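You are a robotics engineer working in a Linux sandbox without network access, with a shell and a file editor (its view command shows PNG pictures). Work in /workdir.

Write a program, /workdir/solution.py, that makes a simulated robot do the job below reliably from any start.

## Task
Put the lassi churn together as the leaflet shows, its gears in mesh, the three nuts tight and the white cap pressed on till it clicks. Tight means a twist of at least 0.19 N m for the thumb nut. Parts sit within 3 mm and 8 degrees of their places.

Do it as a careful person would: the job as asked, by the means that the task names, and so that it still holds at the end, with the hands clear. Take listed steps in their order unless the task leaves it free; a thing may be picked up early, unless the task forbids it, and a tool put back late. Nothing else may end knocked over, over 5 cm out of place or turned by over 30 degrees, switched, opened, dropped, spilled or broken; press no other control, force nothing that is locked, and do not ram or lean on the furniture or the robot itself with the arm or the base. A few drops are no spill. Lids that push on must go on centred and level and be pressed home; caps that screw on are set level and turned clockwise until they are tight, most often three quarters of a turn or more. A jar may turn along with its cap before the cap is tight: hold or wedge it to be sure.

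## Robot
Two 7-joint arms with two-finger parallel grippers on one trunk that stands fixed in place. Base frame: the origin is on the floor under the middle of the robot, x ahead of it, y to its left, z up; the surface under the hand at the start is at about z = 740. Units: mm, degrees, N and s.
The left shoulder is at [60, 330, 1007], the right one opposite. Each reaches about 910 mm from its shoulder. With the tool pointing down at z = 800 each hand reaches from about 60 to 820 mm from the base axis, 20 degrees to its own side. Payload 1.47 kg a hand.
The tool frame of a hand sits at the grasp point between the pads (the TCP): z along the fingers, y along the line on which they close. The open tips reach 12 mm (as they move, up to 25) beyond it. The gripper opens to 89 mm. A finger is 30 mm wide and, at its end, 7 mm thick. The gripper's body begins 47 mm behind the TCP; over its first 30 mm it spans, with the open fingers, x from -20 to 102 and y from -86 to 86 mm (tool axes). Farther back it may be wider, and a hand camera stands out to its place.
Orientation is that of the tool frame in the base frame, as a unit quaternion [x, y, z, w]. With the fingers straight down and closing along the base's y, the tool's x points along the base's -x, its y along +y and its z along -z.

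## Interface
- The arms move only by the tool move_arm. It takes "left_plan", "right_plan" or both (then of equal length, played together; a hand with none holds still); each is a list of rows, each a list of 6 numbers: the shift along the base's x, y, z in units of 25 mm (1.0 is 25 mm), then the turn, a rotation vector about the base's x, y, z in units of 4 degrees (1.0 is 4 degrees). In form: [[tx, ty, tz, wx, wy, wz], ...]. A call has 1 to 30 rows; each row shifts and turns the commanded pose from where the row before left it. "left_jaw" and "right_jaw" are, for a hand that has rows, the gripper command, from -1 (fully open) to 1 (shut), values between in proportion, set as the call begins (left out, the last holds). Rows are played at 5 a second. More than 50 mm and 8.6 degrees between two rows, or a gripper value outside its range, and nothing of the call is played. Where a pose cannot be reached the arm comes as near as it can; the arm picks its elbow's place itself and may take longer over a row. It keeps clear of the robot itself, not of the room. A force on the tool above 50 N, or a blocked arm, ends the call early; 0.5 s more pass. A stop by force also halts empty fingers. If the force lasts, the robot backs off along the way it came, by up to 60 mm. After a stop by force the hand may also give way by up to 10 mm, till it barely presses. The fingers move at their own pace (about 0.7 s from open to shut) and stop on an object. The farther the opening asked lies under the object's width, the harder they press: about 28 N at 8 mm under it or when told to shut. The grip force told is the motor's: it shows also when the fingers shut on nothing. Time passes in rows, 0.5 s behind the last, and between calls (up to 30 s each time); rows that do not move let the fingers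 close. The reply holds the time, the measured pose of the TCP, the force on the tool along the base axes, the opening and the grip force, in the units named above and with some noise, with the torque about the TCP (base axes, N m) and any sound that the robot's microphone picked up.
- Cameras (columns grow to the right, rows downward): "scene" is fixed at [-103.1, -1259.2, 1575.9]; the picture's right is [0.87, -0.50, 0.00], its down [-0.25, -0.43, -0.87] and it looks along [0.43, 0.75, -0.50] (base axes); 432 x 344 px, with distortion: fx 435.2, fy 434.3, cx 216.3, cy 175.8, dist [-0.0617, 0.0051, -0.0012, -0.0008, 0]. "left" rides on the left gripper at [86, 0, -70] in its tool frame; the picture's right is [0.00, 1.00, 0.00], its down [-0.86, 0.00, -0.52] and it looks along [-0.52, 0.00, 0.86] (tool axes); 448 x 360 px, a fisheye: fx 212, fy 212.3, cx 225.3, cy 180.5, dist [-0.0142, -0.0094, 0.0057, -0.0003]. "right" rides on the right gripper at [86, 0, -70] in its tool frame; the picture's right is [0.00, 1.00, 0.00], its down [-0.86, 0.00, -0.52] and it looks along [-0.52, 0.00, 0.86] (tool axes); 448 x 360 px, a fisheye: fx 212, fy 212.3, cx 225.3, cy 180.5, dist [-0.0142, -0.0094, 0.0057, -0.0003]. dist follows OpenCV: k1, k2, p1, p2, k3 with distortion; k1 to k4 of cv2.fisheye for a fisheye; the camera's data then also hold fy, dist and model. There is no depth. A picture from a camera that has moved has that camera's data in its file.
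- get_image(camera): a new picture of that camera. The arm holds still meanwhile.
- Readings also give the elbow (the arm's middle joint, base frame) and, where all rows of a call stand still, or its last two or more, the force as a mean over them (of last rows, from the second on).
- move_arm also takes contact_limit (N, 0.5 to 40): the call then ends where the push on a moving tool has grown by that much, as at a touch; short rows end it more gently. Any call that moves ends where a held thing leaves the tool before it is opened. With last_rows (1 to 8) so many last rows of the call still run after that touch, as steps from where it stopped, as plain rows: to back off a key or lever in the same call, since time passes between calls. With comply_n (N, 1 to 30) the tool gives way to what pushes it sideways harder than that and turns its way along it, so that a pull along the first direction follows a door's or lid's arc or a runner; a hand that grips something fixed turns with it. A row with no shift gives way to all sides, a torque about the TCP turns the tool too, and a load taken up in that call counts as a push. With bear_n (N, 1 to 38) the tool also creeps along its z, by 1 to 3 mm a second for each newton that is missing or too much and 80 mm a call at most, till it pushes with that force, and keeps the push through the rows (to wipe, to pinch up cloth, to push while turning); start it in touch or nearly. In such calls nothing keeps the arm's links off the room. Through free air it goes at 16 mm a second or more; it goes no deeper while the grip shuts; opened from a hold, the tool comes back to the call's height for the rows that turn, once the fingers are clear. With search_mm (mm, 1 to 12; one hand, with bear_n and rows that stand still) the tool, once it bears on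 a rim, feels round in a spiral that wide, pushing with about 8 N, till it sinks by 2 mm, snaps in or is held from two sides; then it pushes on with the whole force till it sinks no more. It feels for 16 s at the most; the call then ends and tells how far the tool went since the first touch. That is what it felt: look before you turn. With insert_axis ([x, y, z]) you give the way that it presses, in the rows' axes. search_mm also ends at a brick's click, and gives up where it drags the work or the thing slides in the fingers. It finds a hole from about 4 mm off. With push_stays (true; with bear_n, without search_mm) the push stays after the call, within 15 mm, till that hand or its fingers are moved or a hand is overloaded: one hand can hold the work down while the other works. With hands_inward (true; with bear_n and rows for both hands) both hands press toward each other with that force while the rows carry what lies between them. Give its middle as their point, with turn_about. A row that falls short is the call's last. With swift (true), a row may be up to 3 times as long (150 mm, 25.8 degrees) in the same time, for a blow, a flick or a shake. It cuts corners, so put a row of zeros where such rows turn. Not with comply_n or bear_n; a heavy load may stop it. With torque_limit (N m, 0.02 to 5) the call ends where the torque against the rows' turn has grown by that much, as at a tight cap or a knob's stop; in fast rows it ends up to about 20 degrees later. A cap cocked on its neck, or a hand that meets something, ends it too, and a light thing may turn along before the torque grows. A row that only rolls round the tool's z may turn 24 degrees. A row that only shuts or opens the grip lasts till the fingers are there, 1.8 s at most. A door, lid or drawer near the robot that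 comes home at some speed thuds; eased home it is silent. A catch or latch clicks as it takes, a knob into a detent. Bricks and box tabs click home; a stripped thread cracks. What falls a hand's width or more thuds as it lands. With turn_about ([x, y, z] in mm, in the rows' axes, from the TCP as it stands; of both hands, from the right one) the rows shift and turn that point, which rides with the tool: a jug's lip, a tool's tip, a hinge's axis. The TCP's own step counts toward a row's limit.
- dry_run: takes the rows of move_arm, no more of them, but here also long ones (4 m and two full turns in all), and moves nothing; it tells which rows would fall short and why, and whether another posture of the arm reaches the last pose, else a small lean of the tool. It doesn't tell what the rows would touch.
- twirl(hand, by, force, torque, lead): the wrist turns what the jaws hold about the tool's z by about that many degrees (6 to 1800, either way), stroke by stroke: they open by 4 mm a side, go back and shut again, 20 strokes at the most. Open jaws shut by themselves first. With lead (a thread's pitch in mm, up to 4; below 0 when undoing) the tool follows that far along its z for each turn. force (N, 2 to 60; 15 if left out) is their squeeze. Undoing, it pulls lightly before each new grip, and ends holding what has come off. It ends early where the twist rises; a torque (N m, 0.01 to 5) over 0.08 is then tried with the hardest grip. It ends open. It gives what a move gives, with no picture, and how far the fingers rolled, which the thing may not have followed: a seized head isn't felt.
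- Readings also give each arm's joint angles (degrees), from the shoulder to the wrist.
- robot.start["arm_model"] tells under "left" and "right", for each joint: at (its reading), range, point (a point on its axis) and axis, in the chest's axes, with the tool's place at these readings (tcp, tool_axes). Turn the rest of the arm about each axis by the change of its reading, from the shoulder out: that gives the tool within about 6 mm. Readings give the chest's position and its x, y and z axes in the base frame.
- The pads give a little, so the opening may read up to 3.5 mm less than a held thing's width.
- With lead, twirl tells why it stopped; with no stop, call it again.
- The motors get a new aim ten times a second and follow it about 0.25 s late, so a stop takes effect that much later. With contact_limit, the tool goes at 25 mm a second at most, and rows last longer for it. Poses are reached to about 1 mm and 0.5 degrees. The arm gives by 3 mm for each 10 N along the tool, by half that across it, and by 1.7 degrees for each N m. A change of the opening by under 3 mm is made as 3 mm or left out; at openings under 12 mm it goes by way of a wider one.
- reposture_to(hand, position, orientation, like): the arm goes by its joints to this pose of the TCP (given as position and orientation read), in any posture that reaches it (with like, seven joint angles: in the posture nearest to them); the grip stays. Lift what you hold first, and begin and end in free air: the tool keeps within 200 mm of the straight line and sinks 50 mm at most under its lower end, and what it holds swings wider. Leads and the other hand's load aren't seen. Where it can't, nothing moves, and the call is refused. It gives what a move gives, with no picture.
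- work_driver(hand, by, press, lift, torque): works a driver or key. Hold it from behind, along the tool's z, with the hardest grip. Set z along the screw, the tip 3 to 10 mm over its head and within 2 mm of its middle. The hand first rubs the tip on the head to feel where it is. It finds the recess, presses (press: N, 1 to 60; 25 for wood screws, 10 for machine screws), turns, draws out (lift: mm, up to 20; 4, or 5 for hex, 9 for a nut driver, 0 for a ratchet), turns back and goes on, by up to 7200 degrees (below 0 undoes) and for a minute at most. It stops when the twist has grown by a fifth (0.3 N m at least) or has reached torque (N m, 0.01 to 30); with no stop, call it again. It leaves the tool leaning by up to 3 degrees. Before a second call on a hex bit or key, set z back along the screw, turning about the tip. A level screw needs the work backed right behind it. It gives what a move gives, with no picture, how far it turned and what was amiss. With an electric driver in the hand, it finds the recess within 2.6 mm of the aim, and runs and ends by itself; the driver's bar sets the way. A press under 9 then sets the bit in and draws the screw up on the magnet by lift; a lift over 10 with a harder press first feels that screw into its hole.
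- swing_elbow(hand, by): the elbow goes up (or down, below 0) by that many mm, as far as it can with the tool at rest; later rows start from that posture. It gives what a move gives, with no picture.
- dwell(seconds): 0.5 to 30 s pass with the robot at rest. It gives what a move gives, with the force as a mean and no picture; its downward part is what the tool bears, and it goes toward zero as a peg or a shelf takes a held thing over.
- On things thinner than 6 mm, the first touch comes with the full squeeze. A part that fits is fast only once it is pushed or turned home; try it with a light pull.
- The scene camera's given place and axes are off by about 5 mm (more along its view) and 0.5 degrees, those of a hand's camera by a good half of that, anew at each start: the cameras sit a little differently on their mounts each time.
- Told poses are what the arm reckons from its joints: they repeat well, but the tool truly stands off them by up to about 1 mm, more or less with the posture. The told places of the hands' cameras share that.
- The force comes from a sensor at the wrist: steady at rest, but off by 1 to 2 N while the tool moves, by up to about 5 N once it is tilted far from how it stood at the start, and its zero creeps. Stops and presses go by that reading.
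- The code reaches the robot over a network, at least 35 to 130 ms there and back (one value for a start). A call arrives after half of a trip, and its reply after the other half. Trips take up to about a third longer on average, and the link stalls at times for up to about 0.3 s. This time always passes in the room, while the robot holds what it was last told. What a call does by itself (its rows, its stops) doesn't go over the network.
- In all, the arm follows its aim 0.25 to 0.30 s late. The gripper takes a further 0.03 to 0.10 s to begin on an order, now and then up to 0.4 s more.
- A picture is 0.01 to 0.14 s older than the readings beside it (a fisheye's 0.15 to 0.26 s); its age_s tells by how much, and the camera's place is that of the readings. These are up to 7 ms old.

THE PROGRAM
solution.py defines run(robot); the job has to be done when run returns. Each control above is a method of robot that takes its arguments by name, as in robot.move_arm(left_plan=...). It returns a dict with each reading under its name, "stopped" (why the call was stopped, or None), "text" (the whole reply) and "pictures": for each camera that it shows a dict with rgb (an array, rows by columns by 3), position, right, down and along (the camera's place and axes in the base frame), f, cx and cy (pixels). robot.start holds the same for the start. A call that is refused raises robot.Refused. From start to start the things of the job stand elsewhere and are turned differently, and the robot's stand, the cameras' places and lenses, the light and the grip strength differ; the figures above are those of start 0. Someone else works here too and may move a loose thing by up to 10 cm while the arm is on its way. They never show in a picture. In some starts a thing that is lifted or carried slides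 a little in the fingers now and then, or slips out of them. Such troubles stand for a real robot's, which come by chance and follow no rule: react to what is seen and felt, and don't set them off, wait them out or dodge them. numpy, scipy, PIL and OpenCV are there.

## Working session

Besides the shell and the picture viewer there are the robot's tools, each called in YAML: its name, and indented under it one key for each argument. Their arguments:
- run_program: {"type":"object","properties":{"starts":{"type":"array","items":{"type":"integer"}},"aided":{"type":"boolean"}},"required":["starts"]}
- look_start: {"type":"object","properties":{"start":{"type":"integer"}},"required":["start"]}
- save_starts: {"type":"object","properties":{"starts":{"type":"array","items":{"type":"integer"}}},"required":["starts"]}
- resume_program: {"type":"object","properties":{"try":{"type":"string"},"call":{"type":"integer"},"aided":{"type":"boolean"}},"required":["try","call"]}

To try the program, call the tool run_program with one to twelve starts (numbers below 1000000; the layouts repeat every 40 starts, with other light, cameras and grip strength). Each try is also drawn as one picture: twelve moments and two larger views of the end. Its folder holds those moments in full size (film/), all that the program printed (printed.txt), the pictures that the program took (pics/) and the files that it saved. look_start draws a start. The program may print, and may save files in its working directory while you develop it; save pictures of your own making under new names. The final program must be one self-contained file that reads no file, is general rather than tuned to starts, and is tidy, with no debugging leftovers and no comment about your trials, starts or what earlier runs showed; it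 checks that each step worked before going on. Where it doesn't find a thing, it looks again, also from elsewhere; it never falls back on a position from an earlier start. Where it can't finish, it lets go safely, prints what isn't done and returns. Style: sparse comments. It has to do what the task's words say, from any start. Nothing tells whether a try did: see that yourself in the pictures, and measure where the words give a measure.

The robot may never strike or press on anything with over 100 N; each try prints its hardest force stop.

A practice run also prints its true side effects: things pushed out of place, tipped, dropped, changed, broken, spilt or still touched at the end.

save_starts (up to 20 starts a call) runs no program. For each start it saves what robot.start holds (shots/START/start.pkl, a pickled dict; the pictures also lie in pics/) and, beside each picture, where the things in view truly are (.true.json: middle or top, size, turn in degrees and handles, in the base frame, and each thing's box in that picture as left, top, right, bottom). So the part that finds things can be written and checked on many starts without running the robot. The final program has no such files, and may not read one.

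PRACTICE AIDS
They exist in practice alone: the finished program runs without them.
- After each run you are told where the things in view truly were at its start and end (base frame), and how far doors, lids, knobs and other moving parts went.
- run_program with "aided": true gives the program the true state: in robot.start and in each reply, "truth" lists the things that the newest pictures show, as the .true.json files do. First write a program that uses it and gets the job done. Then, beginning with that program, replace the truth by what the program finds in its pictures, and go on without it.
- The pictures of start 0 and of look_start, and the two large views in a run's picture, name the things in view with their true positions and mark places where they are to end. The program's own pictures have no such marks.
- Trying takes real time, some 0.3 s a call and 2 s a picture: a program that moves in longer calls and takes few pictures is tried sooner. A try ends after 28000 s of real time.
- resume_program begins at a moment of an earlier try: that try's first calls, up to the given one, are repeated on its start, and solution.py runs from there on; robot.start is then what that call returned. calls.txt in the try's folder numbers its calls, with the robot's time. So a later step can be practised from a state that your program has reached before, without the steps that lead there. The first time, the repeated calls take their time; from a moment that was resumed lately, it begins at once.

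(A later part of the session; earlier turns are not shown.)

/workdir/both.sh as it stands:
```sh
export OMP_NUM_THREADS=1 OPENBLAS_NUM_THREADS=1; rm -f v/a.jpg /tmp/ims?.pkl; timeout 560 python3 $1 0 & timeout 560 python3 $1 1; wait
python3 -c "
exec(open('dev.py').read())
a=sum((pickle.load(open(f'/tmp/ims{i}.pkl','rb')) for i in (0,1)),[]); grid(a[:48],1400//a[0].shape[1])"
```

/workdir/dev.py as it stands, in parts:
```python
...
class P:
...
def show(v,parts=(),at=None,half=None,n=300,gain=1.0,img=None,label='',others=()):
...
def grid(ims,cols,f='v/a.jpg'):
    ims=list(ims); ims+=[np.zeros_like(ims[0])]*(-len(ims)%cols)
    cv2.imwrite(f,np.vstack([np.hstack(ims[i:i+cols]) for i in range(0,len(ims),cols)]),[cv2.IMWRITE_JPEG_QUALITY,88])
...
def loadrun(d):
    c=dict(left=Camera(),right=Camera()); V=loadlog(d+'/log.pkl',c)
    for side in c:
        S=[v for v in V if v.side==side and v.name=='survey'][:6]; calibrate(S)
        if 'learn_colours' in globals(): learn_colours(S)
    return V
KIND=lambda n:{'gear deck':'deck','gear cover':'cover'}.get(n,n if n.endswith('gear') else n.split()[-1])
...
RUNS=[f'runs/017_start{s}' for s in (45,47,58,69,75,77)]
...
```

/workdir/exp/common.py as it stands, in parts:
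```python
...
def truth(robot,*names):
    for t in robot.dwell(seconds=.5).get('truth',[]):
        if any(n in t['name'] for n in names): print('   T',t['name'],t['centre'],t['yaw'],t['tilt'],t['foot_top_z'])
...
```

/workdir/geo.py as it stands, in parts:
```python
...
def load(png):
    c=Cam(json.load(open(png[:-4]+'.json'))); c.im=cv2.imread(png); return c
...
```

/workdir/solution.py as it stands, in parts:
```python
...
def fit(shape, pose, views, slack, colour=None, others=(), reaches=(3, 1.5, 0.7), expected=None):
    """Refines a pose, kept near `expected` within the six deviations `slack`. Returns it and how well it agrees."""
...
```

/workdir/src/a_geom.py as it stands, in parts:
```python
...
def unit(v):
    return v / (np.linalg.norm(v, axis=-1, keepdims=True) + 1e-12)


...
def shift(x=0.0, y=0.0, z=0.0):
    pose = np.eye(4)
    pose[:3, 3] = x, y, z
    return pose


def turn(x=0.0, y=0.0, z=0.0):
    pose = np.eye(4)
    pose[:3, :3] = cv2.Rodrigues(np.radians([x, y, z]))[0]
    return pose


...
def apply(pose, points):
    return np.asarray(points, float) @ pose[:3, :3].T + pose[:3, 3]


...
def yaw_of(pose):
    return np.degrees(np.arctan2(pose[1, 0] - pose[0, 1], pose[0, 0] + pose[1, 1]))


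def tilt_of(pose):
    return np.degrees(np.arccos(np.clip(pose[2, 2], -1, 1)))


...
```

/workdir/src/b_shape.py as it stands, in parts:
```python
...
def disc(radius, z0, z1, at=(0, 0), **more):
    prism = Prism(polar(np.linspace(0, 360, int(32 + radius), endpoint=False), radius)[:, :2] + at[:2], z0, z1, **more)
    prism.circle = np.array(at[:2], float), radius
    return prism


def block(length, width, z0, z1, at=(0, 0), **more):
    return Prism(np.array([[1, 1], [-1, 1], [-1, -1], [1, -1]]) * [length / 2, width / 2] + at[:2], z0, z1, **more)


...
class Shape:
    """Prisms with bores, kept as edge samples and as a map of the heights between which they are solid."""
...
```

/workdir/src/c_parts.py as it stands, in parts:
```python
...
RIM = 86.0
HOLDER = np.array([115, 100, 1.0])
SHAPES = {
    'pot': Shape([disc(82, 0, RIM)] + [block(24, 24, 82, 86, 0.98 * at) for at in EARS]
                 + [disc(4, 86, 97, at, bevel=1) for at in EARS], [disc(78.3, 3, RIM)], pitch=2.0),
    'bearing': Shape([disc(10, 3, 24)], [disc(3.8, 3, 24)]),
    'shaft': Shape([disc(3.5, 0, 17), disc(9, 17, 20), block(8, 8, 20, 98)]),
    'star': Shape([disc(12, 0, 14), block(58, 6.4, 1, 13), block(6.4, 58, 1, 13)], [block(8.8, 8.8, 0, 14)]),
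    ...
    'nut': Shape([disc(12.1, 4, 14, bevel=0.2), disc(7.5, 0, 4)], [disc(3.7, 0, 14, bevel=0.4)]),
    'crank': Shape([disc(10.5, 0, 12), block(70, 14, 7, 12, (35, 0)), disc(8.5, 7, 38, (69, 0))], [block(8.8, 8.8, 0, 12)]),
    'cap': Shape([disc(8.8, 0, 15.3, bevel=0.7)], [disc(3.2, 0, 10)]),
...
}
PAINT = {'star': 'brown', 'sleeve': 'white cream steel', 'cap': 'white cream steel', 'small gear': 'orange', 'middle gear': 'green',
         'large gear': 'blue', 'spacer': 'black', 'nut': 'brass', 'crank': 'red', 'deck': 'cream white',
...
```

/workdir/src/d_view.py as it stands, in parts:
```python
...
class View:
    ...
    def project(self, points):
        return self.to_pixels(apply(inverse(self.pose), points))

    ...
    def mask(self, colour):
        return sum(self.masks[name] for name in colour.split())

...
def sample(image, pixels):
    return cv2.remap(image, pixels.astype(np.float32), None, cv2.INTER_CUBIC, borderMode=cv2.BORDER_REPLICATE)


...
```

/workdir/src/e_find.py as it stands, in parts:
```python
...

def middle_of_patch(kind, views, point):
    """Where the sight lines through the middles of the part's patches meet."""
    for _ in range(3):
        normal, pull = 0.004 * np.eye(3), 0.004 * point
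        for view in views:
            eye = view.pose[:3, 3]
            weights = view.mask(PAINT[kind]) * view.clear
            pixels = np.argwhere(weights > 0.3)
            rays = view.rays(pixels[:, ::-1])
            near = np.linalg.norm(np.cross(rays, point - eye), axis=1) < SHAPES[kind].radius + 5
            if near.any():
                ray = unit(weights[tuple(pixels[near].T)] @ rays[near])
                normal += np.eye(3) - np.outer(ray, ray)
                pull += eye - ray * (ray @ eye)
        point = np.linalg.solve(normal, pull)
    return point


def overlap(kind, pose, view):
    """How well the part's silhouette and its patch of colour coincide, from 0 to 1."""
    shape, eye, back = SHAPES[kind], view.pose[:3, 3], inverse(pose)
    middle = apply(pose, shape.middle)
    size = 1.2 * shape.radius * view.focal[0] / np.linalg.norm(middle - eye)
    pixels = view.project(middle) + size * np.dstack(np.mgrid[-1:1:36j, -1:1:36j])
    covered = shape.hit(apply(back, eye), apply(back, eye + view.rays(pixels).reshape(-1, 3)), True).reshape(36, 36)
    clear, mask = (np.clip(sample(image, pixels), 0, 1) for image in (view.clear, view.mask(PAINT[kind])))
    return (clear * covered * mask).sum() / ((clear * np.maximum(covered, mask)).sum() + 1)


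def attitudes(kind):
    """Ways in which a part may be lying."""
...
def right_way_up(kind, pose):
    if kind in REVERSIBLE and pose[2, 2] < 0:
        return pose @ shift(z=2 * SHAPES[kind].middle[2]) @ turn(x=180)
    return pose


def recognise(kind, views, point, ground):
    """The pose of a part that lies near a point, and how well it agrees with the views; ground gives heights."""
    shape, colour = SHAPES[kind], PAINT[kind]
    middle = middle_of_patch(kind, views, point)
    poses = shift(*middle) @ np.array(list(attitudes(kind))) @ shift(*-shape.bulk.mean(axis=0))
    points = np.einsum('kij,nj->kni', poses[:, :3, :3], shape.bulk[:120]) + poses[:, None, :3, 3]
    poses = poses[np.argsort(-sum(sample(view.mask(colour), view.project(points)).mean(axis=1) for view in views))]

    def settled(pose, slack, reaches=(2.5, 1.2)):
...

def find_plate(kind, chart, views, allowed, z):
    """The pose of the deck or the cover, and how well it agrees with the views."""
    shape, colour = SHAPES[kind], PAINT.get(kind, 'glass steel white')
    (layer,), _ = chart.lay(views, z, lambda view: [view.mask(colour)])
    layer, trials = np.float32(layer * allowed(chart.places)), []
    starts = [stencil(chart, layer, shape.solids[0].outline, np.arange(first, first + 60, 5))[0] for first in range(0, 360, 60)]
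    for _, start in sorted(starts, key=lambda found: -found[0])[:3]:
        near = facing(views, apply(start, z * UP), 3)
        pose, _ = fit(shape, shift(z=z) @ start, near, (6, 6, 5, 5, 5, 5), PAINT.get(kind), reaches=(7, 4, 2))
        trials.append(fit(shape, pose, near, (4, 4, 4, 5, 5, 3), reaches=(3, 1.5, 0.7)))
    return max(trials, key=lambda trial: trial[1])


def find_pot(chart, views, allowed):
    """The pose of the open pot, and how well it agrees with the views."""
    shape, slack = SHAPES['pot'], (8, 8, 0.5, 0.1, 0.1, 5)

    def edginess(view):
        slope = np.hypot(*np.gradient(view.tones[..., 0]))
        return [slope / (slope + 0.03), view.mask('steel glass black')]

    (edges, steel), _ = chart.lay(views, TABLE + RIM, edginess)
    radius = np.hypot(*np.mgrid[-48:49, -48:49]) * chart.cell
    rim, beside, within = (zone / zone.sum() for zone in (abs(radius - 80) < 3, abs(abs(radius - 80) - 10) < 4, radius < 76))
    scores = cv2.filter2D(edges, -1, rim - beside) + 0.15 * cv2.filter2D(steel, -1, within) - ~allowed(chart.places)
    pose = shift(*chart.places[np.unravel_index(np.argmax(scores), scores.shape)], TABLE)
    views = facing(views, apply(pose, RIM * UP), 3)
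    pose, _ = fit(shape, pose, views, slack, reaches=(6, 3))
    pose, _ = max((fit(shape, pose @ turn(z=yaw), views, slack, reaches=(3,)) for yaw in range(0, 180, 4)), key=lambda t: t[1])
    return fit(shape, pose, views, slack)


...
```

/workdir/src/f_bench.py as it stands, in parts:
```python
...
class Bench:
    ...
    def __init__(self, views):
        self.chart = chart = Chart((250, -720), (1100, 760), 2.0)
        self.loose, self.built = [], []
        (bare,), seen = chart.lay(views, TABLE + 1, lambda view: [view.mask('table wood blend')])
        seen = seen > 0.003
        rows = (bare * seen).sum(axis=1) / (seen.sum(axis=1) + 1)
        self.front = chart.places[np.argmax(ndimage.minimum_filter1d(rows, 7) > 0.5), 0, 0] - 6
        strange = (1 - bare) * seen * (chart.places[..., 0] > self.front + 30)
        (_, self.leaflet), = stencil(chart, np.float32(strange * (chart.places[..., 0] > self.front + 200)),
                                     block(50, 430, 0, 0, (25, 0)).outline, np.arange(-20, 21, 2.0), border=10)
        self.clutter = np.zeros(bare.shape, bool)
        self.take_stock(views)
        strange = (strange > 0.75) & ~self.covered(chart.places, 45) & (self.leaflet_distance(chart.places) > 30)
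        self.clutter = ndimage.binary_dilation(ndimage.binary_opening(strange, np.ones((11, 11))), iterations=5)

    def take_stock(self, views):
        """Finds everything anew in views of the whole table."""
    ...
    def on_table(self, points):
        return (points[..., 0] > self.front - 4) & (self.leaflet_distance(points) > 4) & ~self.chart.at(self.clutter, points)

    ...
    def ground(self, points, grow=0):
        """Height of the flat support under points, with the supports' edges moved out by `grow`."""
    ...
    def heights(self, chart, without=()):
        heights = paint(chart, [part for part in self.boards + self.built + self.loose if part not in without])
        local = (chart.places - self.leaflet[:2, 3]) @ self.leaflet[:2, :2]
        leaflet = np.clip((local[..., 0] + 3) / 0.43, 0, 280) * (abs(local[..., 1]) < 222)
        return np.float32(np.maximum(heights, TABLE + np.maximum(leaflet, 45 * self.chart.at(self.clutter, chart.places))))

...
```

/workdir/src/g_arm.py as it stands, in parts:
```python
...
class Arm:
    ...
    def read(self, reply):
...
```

View /workdir/v/a.jpg

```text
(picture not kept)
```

```bash
cd /workdir && cat > t_crank.py <<'E'
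exec(open('dev.py').read())
def mk(p):
    L,r1,r2,r3,top,aw,az=p
    return Shape([disc(10.5, 0, 12), block(L, aw, az, 12, (L/2, 0)), disc(r1, az, 12, (L, 0)), disc(r2,12,22,(L,0)), disc(r3, 22, top, (L, 0),bevel=1.0)], [block(8.8, 8.8, 0, 12)])
p=np.array([69,8.5,7.5,9.7,38,13,7.])
SHAPES['crank']=mk(p)
D=[]
for d in RUNS:
    A=loadrun(d); T=pickle.load(open(d+'/truth.pkl','rb'))
    for k,t in T.items():
        if KIND(k[0])=='crank':
            vs=[v for v in A if v.name==k]
            P_,s=recognise('crank',vs,np.array(t['centre']),lambda q,g=0:np.full(q.shape[:-1],745.+g))
            print(d,s,tilt_of(P_),t['tilt'],yaw_of(P_),t['yaw']); D.append([vs,P_])
def score(p,keep=False):
    sh=mk(p); r=[fit(sh,P_,vs,(3,3,3,5,5,5),'red',reaches=(1.2,.6)) for vs,P_ in D]
    if keep:
        for d,x in zip(D,r): d[1]=x[0]
    return np.mean([x[1] for x in r])
best=score(p,True)
for st in 1,1,.5,.5:
    for i in range(len(p)):
        for sg in 1,-1:
            q=p.copy(); q[i]+=sg*st; s=score(q)
            if s>best: best,p=s,q; break
    best=score(p,True); print(p,best)
sh=mk(p)
grid([show(v,[P(sh,P_)],n=330,gain=1.3) for vs,P_ in D for v in vs],4)
E
time python3 t_crank.py
```

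```text
runs/017_start45 0.7071636915206909 21.80080508781494 20 26.161334841464328 24.0
runs/017_start47 0.7248933161646403 7.022853103840036 6 51.67073305577446 51.0
runs/017_start58 0.5847045183181763 25.933591676907 13 120.70986749851849 -66.0
runs/017_start69 0.9365458488464355 7.798321974023568 6 151.88976908578047 153.0
runs/017_start75 0.7412407278073636 4.868056911759874 6 35.215781251014675 33.0
runs/017_start77 0.6418569237713416 0.3763251461449538 113 6.7054368521099645 12.0
[70.   8.5  7.5  9.7 38.  14.   8. ] 0.45494229069793013
[69.   8.5  8.5 10.7 37.  13.   9. ] 0.47469145409200103
[68.5  8.5  8.5 10.7 36.5 13.5  9.5] 0.48893607618088203
[69.   8.5  8.5 11.2 36.  13.5 10. ] 0.5009845182607803
real	0m18.000s
user	0m17.531s
sys	0m0.581s
```

View /workdir/v/a.jpg

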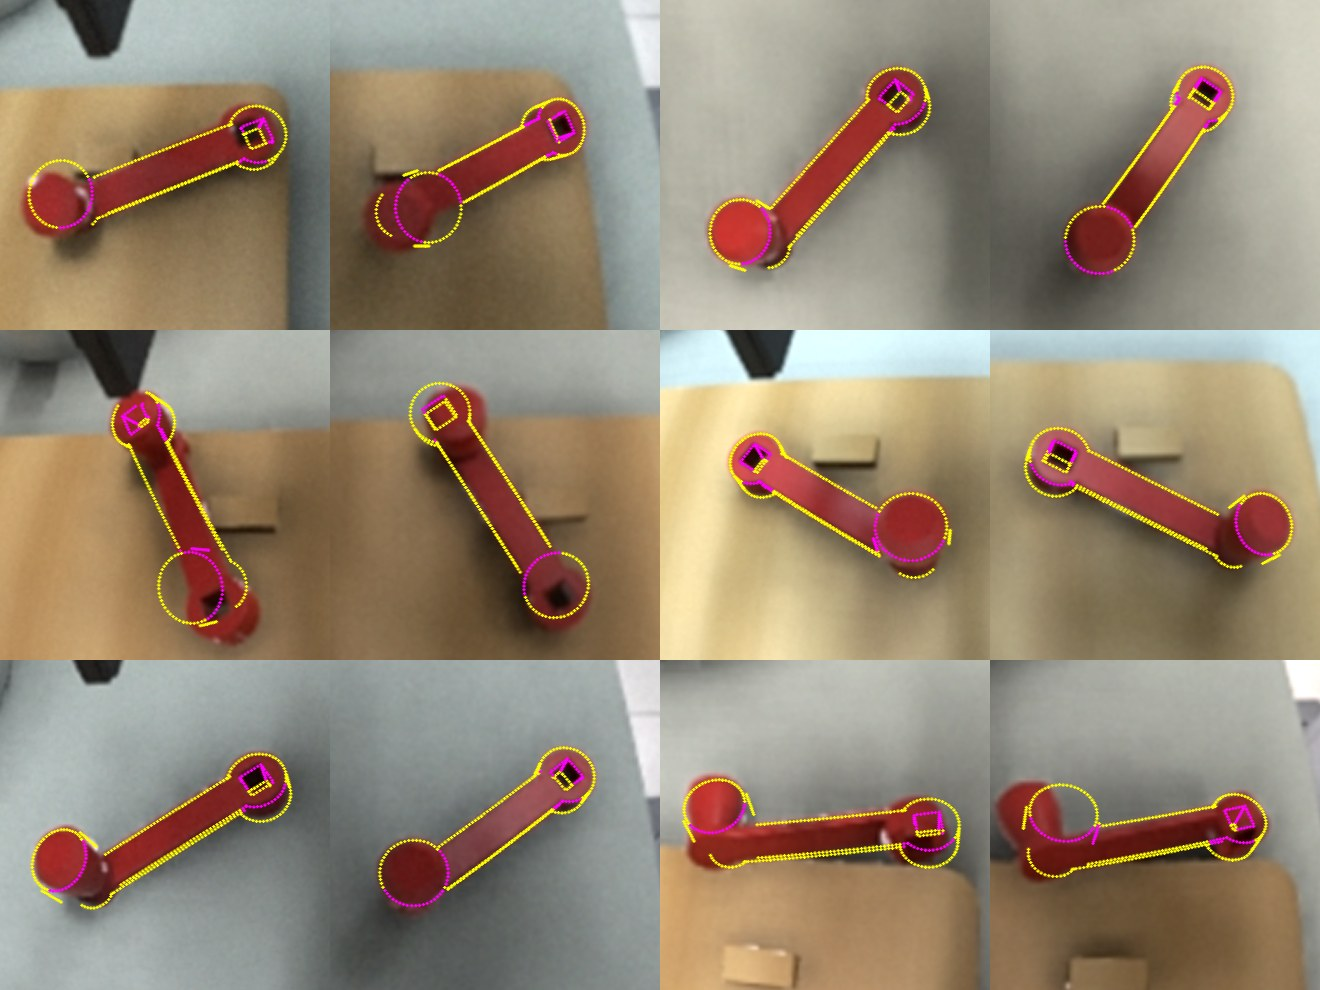

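```bash
cd /workdir && python3 - <<'E'
import re
s=open('src/e_find.py').read()
a=s.index('def middle_of_patch'); b=s.index('def overlap')
s=s[:a]+'''def patch_rays(kind, view, point):
    """Sight lines near a point that show the part's colour, and how surely they do."""
    weights = view.mask(PAINT[kind]) * view.clear
    pixels = np.argwhere(weights > 0.35)
    rays = view.rays(pixels[:, ::-1])
    near = np.linalg.norm(np.cross(rays, point - view.pose[:3, 3]), axis=1) < SHAPES[kind].radius + 5
    return rays[near], weights[tuple(pixels[near].T)]


def middle_of_patch(kind, views, point):
    """Where the sight lines through the middles of the part's patches meet."""
    for _ in range(3):
        normal, pull = 0.004 * np.eye(3), 0.004 * point
        for view in views:
            rays, weights = patch_rays(kind, view, point)
            if len(rays):
                eye, ray = view.pose[:3, 3], unit(weights @ rays)
                normal += np.eye(3) - np.outer(ray, ray)
                pull += eye - ray * (ray @ eye)
        point = np.linalg.solve(normal, pull)
    return point


def ranked(kind, poses, views, middle):
    """The poses, those first in which the part stays within its patches and fills them."""
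    points = np.einsum('kij,nj->kni', poses[:, :3, :3], SHAPES[kind].bulk[:150]) + poses[:, None, :3, 3]
    scores = np.zeros(len(poses))
    for view in views:
        pixels, rays = np.float32(view.project(points)), patch_rays(kind, view, middle)[0]
        scale = view.focal[0] / np.linalg.norm(middle - view.pose[:3, 3])
        scores += sample(cv2.GaussianBlur(view.mask(PAINT[kind]), (0, 0), 1.5 * scale), pixels).mean(axis=1)
        marks = np.float32(view.project(np.random.default_rng(0).permutation(rays)[:50]))
        for mark in marks:
            scores += np.exp(-np.square(pixels - mark).sum(axis=2).min(axis=1) / (4 * scale) ** 2) / len(marks)
    return poses[np.argsort(-scores)]


'''+s[b:]
a=s.index('def recognise'); b=s.index('def find_plate')
s=s[:a]+'''def best_of(trials):
    return max(trials, key=lambda trial: trial[1])


def squared(kind, pose, views, others=()):
    """A gear's pose turned by whole teeth so that its square agrees best with the views."""
    if kind not in SQUARES:
        return pose
    trials = [pose @ turn(z=angle) for angle in np.arange(0, 180, 360 / TEETH[kind])]
    slack = 0.5, 0.5, 0.5, 0.1, 0.1, 0.1
    return max(trials, key=lambda trial: fit(SQUARES[kind], trial, views, slack, others=others, reaches=(0.7, 0.5))[1])


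def recognise(kind, views, point, ground):
    """The pose of a part that lies near a point, and how well it agrees with the views; ground gives heights."""
    shape, colour = SHAPES[kind], PAINT[kind]
    middle = middle_of_patch(kind, views, point)
    poses = ranked(kind, shift(*middle) @ np.array(list(attitudes(kind))) @ shift(*-shape.bulk.mean(axis=0)), views, middle)

    def settled(pose, slack, reaches):
        pose, score = fit(shape, pose, views, slack, colour, reaches=reaches)
        cloud = apply(pose, shape.cloud)
        afloat = max((cloud[:, 2] - ground(cloud, 3)).min(), (ground(cloud, -3) - cloud[:, 2]).max())
        return pose, score + 0.5 * np.mean([overlap(kind, pose, view) for view in views]) - 0.01 * np.clip(afloat - 2.5, 0, 12)

    def polished(starts, slack):
        trials = sorted((settled(pose, slack, (5, 2.5, 1.2)[shape.radius < 40:]) for pose in starts), key=lambda trial: -trial[1])
        return best_of(settled(pose, slack, (1.2, 0.6)) for pose, _ in trials[:3])

    flat = [shift(z=z - apply(pose, shape.cloud)[:, 2].min()) @ pose for sense in (1, -1)
            for pose in poses[sense * poses[:, 2, 2] > 0.999][:4] for z in {float(ground(middle, grow)) for grow in (-4, 4)}]
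    pose, score = polished(flat, (4, 4, 1, 0.1, 0.1, 8))
    pose, score = best_of([(pose, score + 0.6 / shape.radius), polished(poses[:30], (4, 4, 4, 15, 15, 15))])
    return squared(kind, right_way_up(kind, pose), views), score


'''+s[b:]
s=s.replace("return max(trials, key=lambda trial: trial[1])\n\n\ndef find_pot","return best_of(trials)\n\n\ndef find_pot")
s=s.replace("pose, _ = max((fit(shape, pose @ turn(z=yaw), views, slack, reaches=(3,)) for yaw in range(0, 180, 4)), key=lambda t: t[1])","pose, _ = best_of(fit(shape, pose @ turn(z=yaw), views, slack, reaches=(3,)) for yaw in range(0, 180, 4))")
open('src/e_find.py','w').write(s)
s=open('src/c_parts.py').read()
s=s.replace("""    'crank': Shape([disc(10.5, 0, 12), block(70, 14, 7, 12, (35, 0)), disc(8.5, 7, 38, (69, 0))], [block(8.8, 8.8, 0, 12)]),""",
"""    'crank': Shape([disc(10.5, 0, 12), block(70, 13.5, 7, 12, KNOB / 2), disc(8.5, 7, 24, KNOB), disc(10.3, 24, 38, KNOB, bevel=1)],
                   [block(8.8, 8.8, 0, 12)]),""")
s=s.replace("HOLDER = np.array([115, 100, 1.0])","HOLDER, KNOB = np.array([[115, 100, 1.0], [69, 0, 0]])\nTEETH = {'small gear': 10, 'middle gear': 12, 'large gear': 18}")
s=s.replace("PAINT = {","""SQUARES = {'small gear': Shape([disc(9.5, 0, 14)], [block(8.6, 8.6, 0, 14)], pitch=0.6),
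           'large gear': Shape([block(8, 8, 30, 42), disc(2.9, 42, 51, bevel=0.4)], pitch=0.6)}
PAINT = {""")
open('src/c_parts.py','w').write(s)
s=open('t_crank.py').read()
s=s.replace("disc(r1, az, 12, (L, 0)), disc(r2,12,22,(L,0)), disc(r3, 22, top, (L, 0),bevel=1.0)","disc(r1, az, r2, (L, 0)), disc(r3, r2, top, (L, 0),bevel=1.0)").replace("[69,8.5,7.5,9.7,38,13,7.]","[69,8.5,24,10.3,38,13.5,7.]")
open('t_crank.py','w').write(s)
E
time python3 t_crank.py
```

```text
Traceback (most recent call last):
  File "/workdir/t_crank.py", line 13, in <module>
    P_,s=recognise('crank',vs,np.array(t['centre']),lambda q,g=0:np.full(q.shape[:-1],745.+g))
         ~~~~~~~~~^^^^^^^^^^^^^^^^^^^^^^^^^^^^^^^^^^^^^^^^^^^^^^^^^^^^^^^^^^^^^^^^^^^^^^^^^^^^
  File "/workdir/src/e_find.py", line 138, in recognise
    pose, score = polished(flat, (4, 4, 1, 0.1, 0.1, 8))
                  ~~~~~~~~^^^^^^^^^^^^^^^^^^^^^^^^^^^^^^
  File "/workdir/src/e_find.py", line 133, in polished
    trials = sorted((settled(pose, slack, (5, 2.5, 1.2)[shape.radius < 40:]) for pose in starts), key=lambda trial: -trial[1])
  File "/workdir/src/e_find.py", line 133, in <genexpr>
    trials = sorted((settled(pose, slack, (5, 2.5, 1.2)[shape.radius < 40:]) for pose in starts), key=lambda trial: -trial[1])
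                                          ~~~~~~~~~~~~~^^^^^^^^^^^^^^^^^^^^
TypeError: slice indices must be integers or None or have an __index__ method

real	0m1.852s
user	0m1.718s
sys	0m0.336s
```

View /workdir/v/a.jpg

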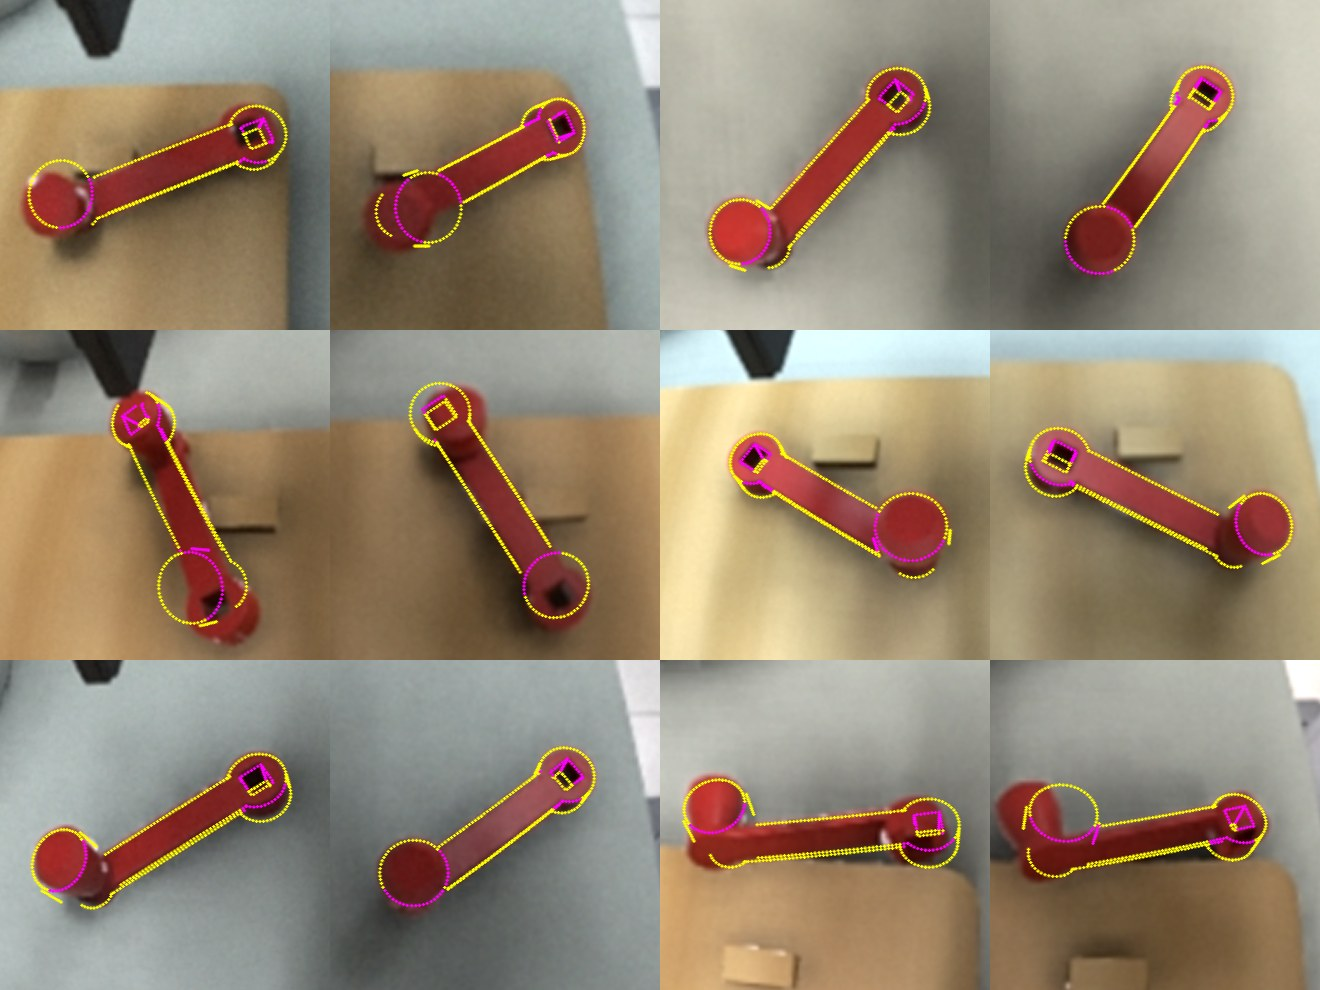

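```bash
cd /workdir && python3 - <<'E'
s=open('src/e_find.py').read()
s=s.replace("""        trials = sorted((settled(pose, slack, (5, 2.5, 1.2)[shape.radius < 40:]) for pose in starts), key=lambda trial: -trial[1])
""","""        reaches = (5, 2.5, 1.2) if shape.radius > 40 else (2.5, 1.2)
        trials = sorted((settled(pose, slack, reaches) for pose in starts), key=lambda trial: -trial[1])
""")
open('src/e_find.py','w').write(s)
E
time python3 t_crank.py
```

```text
runs/017_start45 0.9452188014984131 19.247340132613274 20 25.027253569748765 24.0
runs/017_start47 1.0351098300296768 4.361204866212654 6 50.645856503412915 51.0
runs/017_start58 0.6874170303344727 22.13136018036294 13 116.61278350936155 -66.0
runs/017_start69 1.0004291534423828 5.978586524572144 6 153.09240279813406 153.0
runs/017_start75 0.9218702307099034 4.1080340368907535 6 33.87195160964817 33.0
runs/017_start77 0.9744496253058685 110.83185951832301 113 23.82322812359642 12.0
[68.   8.5 25.  10.3 37.  13.5  8. ] 0.544034164570239
[68.   8.5 25.  10.3 37.  13.5  9. ] 0.5500470516767706
[67.5  8.5 25.5 10.8 36.5 13.5  9. ] 0.5580859482889491
[68.   8.5 26.  10.8 36.  13.5  9. ] 0.5600437570702966
real	0m30.214s
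user	0m29.929s
sys	0m0.465s
```

```bash
cd /workdir && cat > t1.py <<'E'
exec(open('dev.py').read())
d=RUNS[2]
A=loadrun(d); T=pickle.load(open(d+'/truth.pkl','rb'))
for k,t in T.items():
    if KIND(k[0])=='crank':
        vs=[v for v in A if v.name==k]; kind='crank'; shape=SHAPES[kind]
        m=middle_of_patch(kind,vs,np.array(t['centre'])); print(m,t['centre'])
        poses=ranked(kind, shift(*m) @ np.array(list(attitudes(kind))) @ shift(*-shape.bulk.mean(axis=0)), vs, m)
        print([(round(yaw_of(p)),round(tilt_of(p))) for p in poses[:30]])
        r=[fit(shape,p,vs,(4,4,4,15,15,15),'red',reaches=(5,2.5,1.2)) for p in poses[:30]]
        print([(round(yaw_of(p)),round(tilt_of(p)),round(s,2)) for p,s in r])
        ims=[show(v,[P(shape,poses[0])],n=300,img=np.dstack([v.mask('red')*255]*3)) for v in vs]+[show(v,[P(shape,best_of(r)[0])],n=300) for v in vs]
grid(ims,4)
E
python3 t1.py
```

```text
[572.77 337.68 756.39] [575.0, 339.0, 767.0]
[(120, 18), (120, 18), (-36, 150), (-84, 150), (0, 180), (120, 18), (120, 18), (12, 150), (120, 0), (-48, 150), (120, 36), (0, 150), (108, 0), (-132, 150), (120, 36), (108, 18), (108, 18), (-96, 150), (60, 150), (120, 18), (-144, 150), (108, 18), (120, 36), (48, 150), (108, 150), (120, 36), (168, 150), (120, 36), (120, 18), (-132, 150)]
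[(120, 14, 0.27), (120, 13, 0.26), (-12, 156, 0.24), (-43, 159, 0.24), (57, 175, 0.26), (123, 11, 0.3), (116, 17, 0.25), (-1, 159, 0.25), (120, 4, 0.24), (-18, 157, 0.24), (120, 26, 0.26), (38, 154, 0.25), (114, 4, 0.23), (-81, 164, 0.23), (118, 23, 0.31), (115, 10, 0.27), (116, 10, 0.23), (-68, 158, 0.21), (81, 163, 0.27), (118, 24, 0.23), (-97, 164, 0.24), (112, 19, 0.24), (121, 31, 0.23), (106, 158, 0.28), (126, 161, 0.26), (120, 32, 0.23), (-112, 170, 0.27), (115, 25, 0.27), (122, 8, 0.26), (-101, 162, 0.41)]
```

View /workdir/v/a.jpg

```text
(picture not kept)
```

```bash
cd /workdir && python3 - <<'E'
s=open('src/e_find.py').read()
s=s.replace('''def ranked(kind, poses, views, middle):
    """The poses, those first in which the part stays within its patches and fills them."""
    points = np.einsum('kij,nj->kni', poses[:, :3, :3], SHAPES[kind].bulk[:150]) + poses[:, None, :3, 3]
''','''def guesses(kind, views, middle):
    """Poses whose silhouettes are centred on a point, those first that stay within the patches and fill them."""
    poses, shape = np.array(list(attitudes(kind))), SHAPES[kind]
    points = np.einsum('kij,nj->kni', poses[:, :3, :3], shape.bulk - shape.middle)
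    normal, pull = 0.05 * np.eye(3), np.zeros((len(poses), 3))
    for view in views:
        across = np.linalg.svd((middle - view.pose[:3, 3])[None])[2][1:]
        cells = np.sort(np.round(points @ across.T / 4) @ [1, 1j], axis=1)
        first = np.diff(cells, axis=1, prepend=1e3) != 0
        centre = 4 * (cells * first).sum(axis=1) / first.sum(axis=1)
        normal += across.T @ across
        pull += np.c_[centre.real, centre.imag] @ across
    places = middle - pull @ np.linalg.inv(normal)
    poses[:, :3, 3], points = places - poses[:, :3, :3] @ shape.middle, points[:, :150] + places[:, None]
''')
s=s.replace("poses = ranked(kind, shift(*middle) @ np.array(list(attitudes(kind))) @ shift(*-shape.bulk.mean(axis=0)), views, middle)","poses = guesses(kind, views, middle)")
open('src/e_find.py','w').write(s)
E
time python3 t_crank.py
```

```text
runs/017_start45 0.9422018527984619 20.130468643464248 20 24.8946736481337 24.0
runs/017_start47 1.0324445083718592 4.543791754857356 6 50.61268940642036 51.0
runs/017_start58 0.9493470191955566 11.747233562283826 13 -64.36202781339225 -66.0
runs/017_start69 1.0020936727523804 5.940334844099667 6 153.05853529294933 153.0
runs/017_start75 0.9479619962161314 4.547282641380808 6 33.58592929144168 33.0
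runs/017_start77 0.9753254133071926 110.76019921660988 113 24.020650520206033 12.0
[68.   8.5 25.   9.3 39.  13.5  8. ] 0.5822925851361948
[67.   8.5 26.   9.3 40.  13.5  9. ] 0.5910363712558301
[67.   8.5 26.5  9.3 40.5 13.5  9. ] 0.5914186884890315
[67.   9.  26.   9.3 40.5 13.5  9.5] 0.5959436085534217
real	0m33.504s
user	0m32.271s
sys	0m0.647s
```

View /workdir/v/a.jpg

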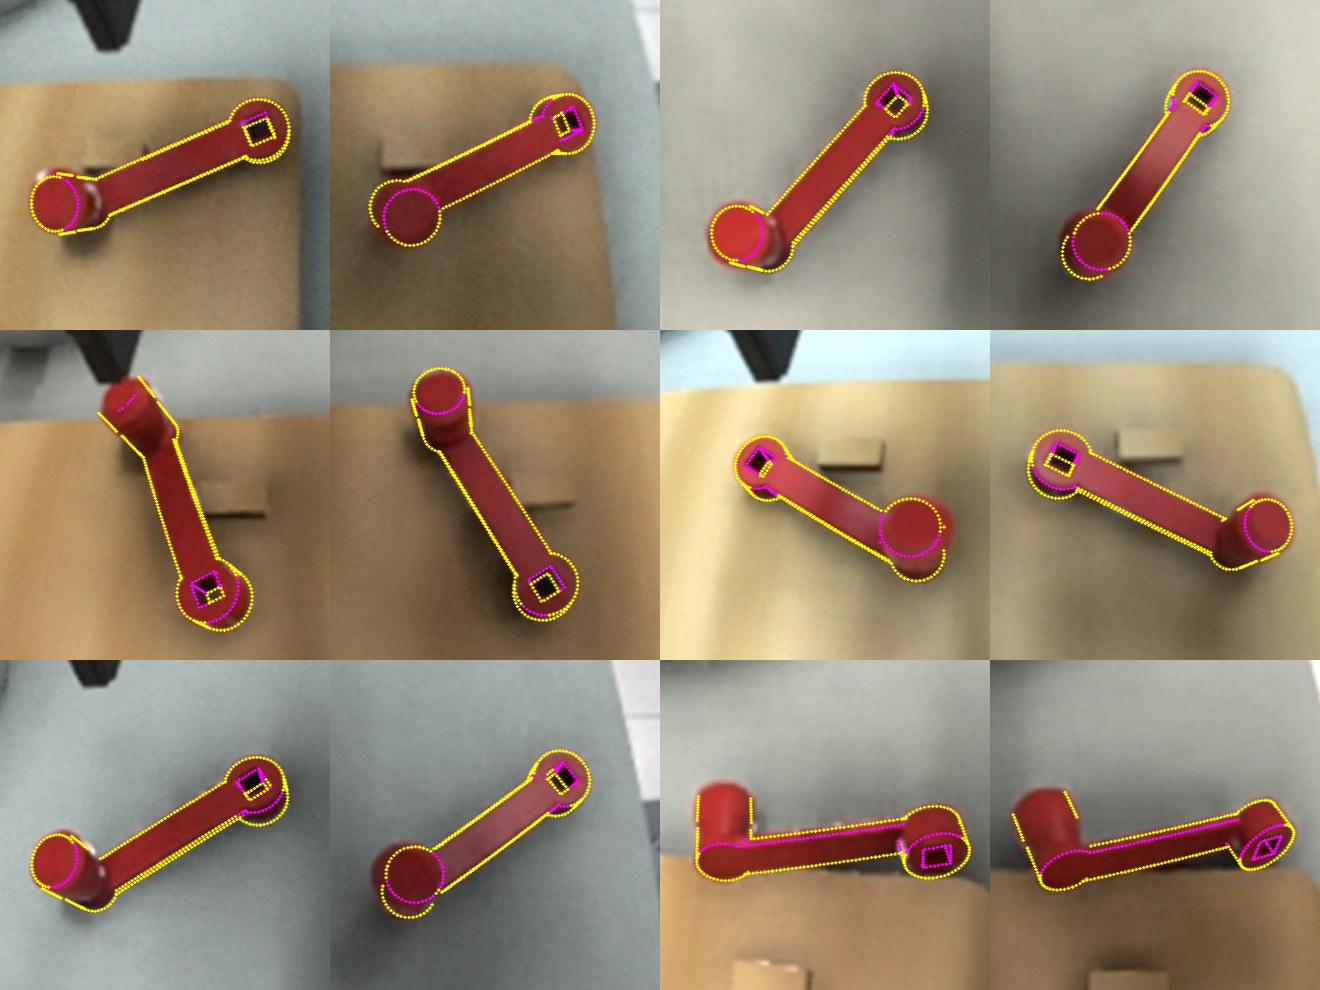

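```bash
cd /workdir && python3 - <<'E'
s=open('src/c_parts.py').read()
s=s.replace("block(70, 13.5, 7, 12, KNOB / 2), disc(8.5, 7, 24, KNOB), disc(10.3, 24, 38, KNOB, bevel=1)","block(68, 13.5, 8, 12, KNOB / 2), disc(8.5, 8, 25, KNOB), disc(9.7, 25, 38.8, KNOB, bevel=1)").replace("[69, 0, 0]","[68, 0, 0]")
open('src/c_parts.py','w').write(s)
s=open('src/f_bench.py').read()
s=s.replace("np.ones((11, 11))), iterations=5)\n","np.ones((11, 11))), iterations=5)\n        self.loose = [part for part in self.loose if self.on_table(part.middle)]\n")
open('src/f_bench.py','w').write(s)
E
time bash both.sh t_find.py
```

```text
47 14s front -196 leaf [732.  60.] clut 3854 pot [ 1.23 -0.25] 0.1 sha2 dec2 cov2 sta3 sta1 sma4 mid2 lar2 spa1 spa2 spa3 nut?[ 388. -188.] nut2 nut3 cra2 sle?[ 568. -156.] sle2 sle?[ 798. -582.]
   sle 85/90 e2.8 y0 s0.68; sma 0/0 e1.5 y0 s0.80; mid 180/0 e4.8 y8 s0.89; spa 6/0 e2.3 y0 s0.85; spa 88/90 e2.1 y0 s0.80; spa 0/0 e2.7 y0 s0.91; cra 5/6 e0.9 y-0 s1.05;  16s
69 13s front -189 leaf [838. 156.] clut 15377 pot [1.32 0.16] 0.2 sha3 dec1 cov1 sta4 sta4 sma2 mid3 lar1 spa2 spa3 spa2 nut?[ 586. -240.] nut3 nut3 cra2 sle3 sle?[ 906. -482.] sle?[630. -28.]
   sta 0/0 e5.4 y-0 s1.11; sta 0/0 e4.2 y0 s1.08; mid 180/0 e4.8 y-13 s1.00; cra 6/6 e2.1 y-0 s1.02;  16s
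77 13s front -197 leaf [758.  34.] clut 4687 pot [ 0.02 -1.15] 0.3 sha1 dec1 cov1 sta1 sta2 sma3 mid2 lar1 spa2 spa1 spa1 nut1 nut2 nut?[ 502. -316.] cra9 sle1 sle?[ 800. -582.] sle?[ 396. -314.]
   sle 0/0 e2.9 y0 s0.84; sma 37/35 e1.5 y-0 s0.78; mid 180/0 e4.9 y-1 s0.98; lar 0/0 e1.0 y40 s0.97; cra 111/113 e1.0 y12 s1.04;  18s
45 14s front -199 leaf [810.  24.] clut 4940 pot [-1.51  1.88] 0.4 sha2 dec3 cov2 sta3 sta3 sma0 mid2 lar1 spa1 spa1 spa1 nut2 nut2 nut2 cra3 sle4 sle?[ 646. -264.]
   sta 11/11 e2.1 y1 s1.00; mid 20/20 e0.4 y2 s0.89; cra 22/20 e2.6 y1 s0.97; nut 0/180 e3.9 y0 s1.12; nut 0/0 e4.2 y0 snan;  16s
58 13s front -198 leaf [820. 162.] clut 13393 pot [-0.41 -0.01] 0.6 sha1 dec1 cov0 sta3 sta5 sma1 mid1 lar2 spa1 spa0 spa1 nut1 nut?[ 506. -126.] nut1 cra3 sle?[ 560. -252.] sle2 sle?[ 906. -480.]
   sta 12/13 e3.9 y0 s0.97; sta 14/15 e3.2 y-1 s0.87; mid 180/0 e4.3 y3 s1.01; lar 0/0 e0.6 y20 s0.99; cra 13/13 e0.9 y2 s0.97; nut 57/56 e0.9 y0 s1.02;  17s
75 13s front -199 leaf [798.  10.] clut 4182 pot [-1.2   0.31] 0.2 sha1 dec2 cov1 sta1 sta4 sma2 mid1 lar1 spa1 spa1 spa4 nut1 nut2 nut?[ 426. -368.] cra3 sle1 sle?[ 728. -414.]
   sta 17/17 e4.9 y-1 s0.89; sta 0/0 e4.4 y-0 s0.98; mid 180/0 e4.3 y6 s0.92; spa 88/90 e0.7 y0 s0.72; cra 5/6 e2.4 y1 s0.97; nut 58/53 e0.5 y0 s1.01; nut 38/38 e0.6 y0 s1.09;  17s
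numpy/_core/fromnumeric.py:3860: RuntimeWarning: Mean of empty slice.
  return _methods._mean(a, axis=axis, dtype=dtype,
numpy/_core/_methods.py:144: RuntimeWarning: invalid value encountered in scalar divide
  ret = ret.dtype.type(ret / rcount)

real	1m32.789s
user	3m0.981s
sys	0m1.467s
```

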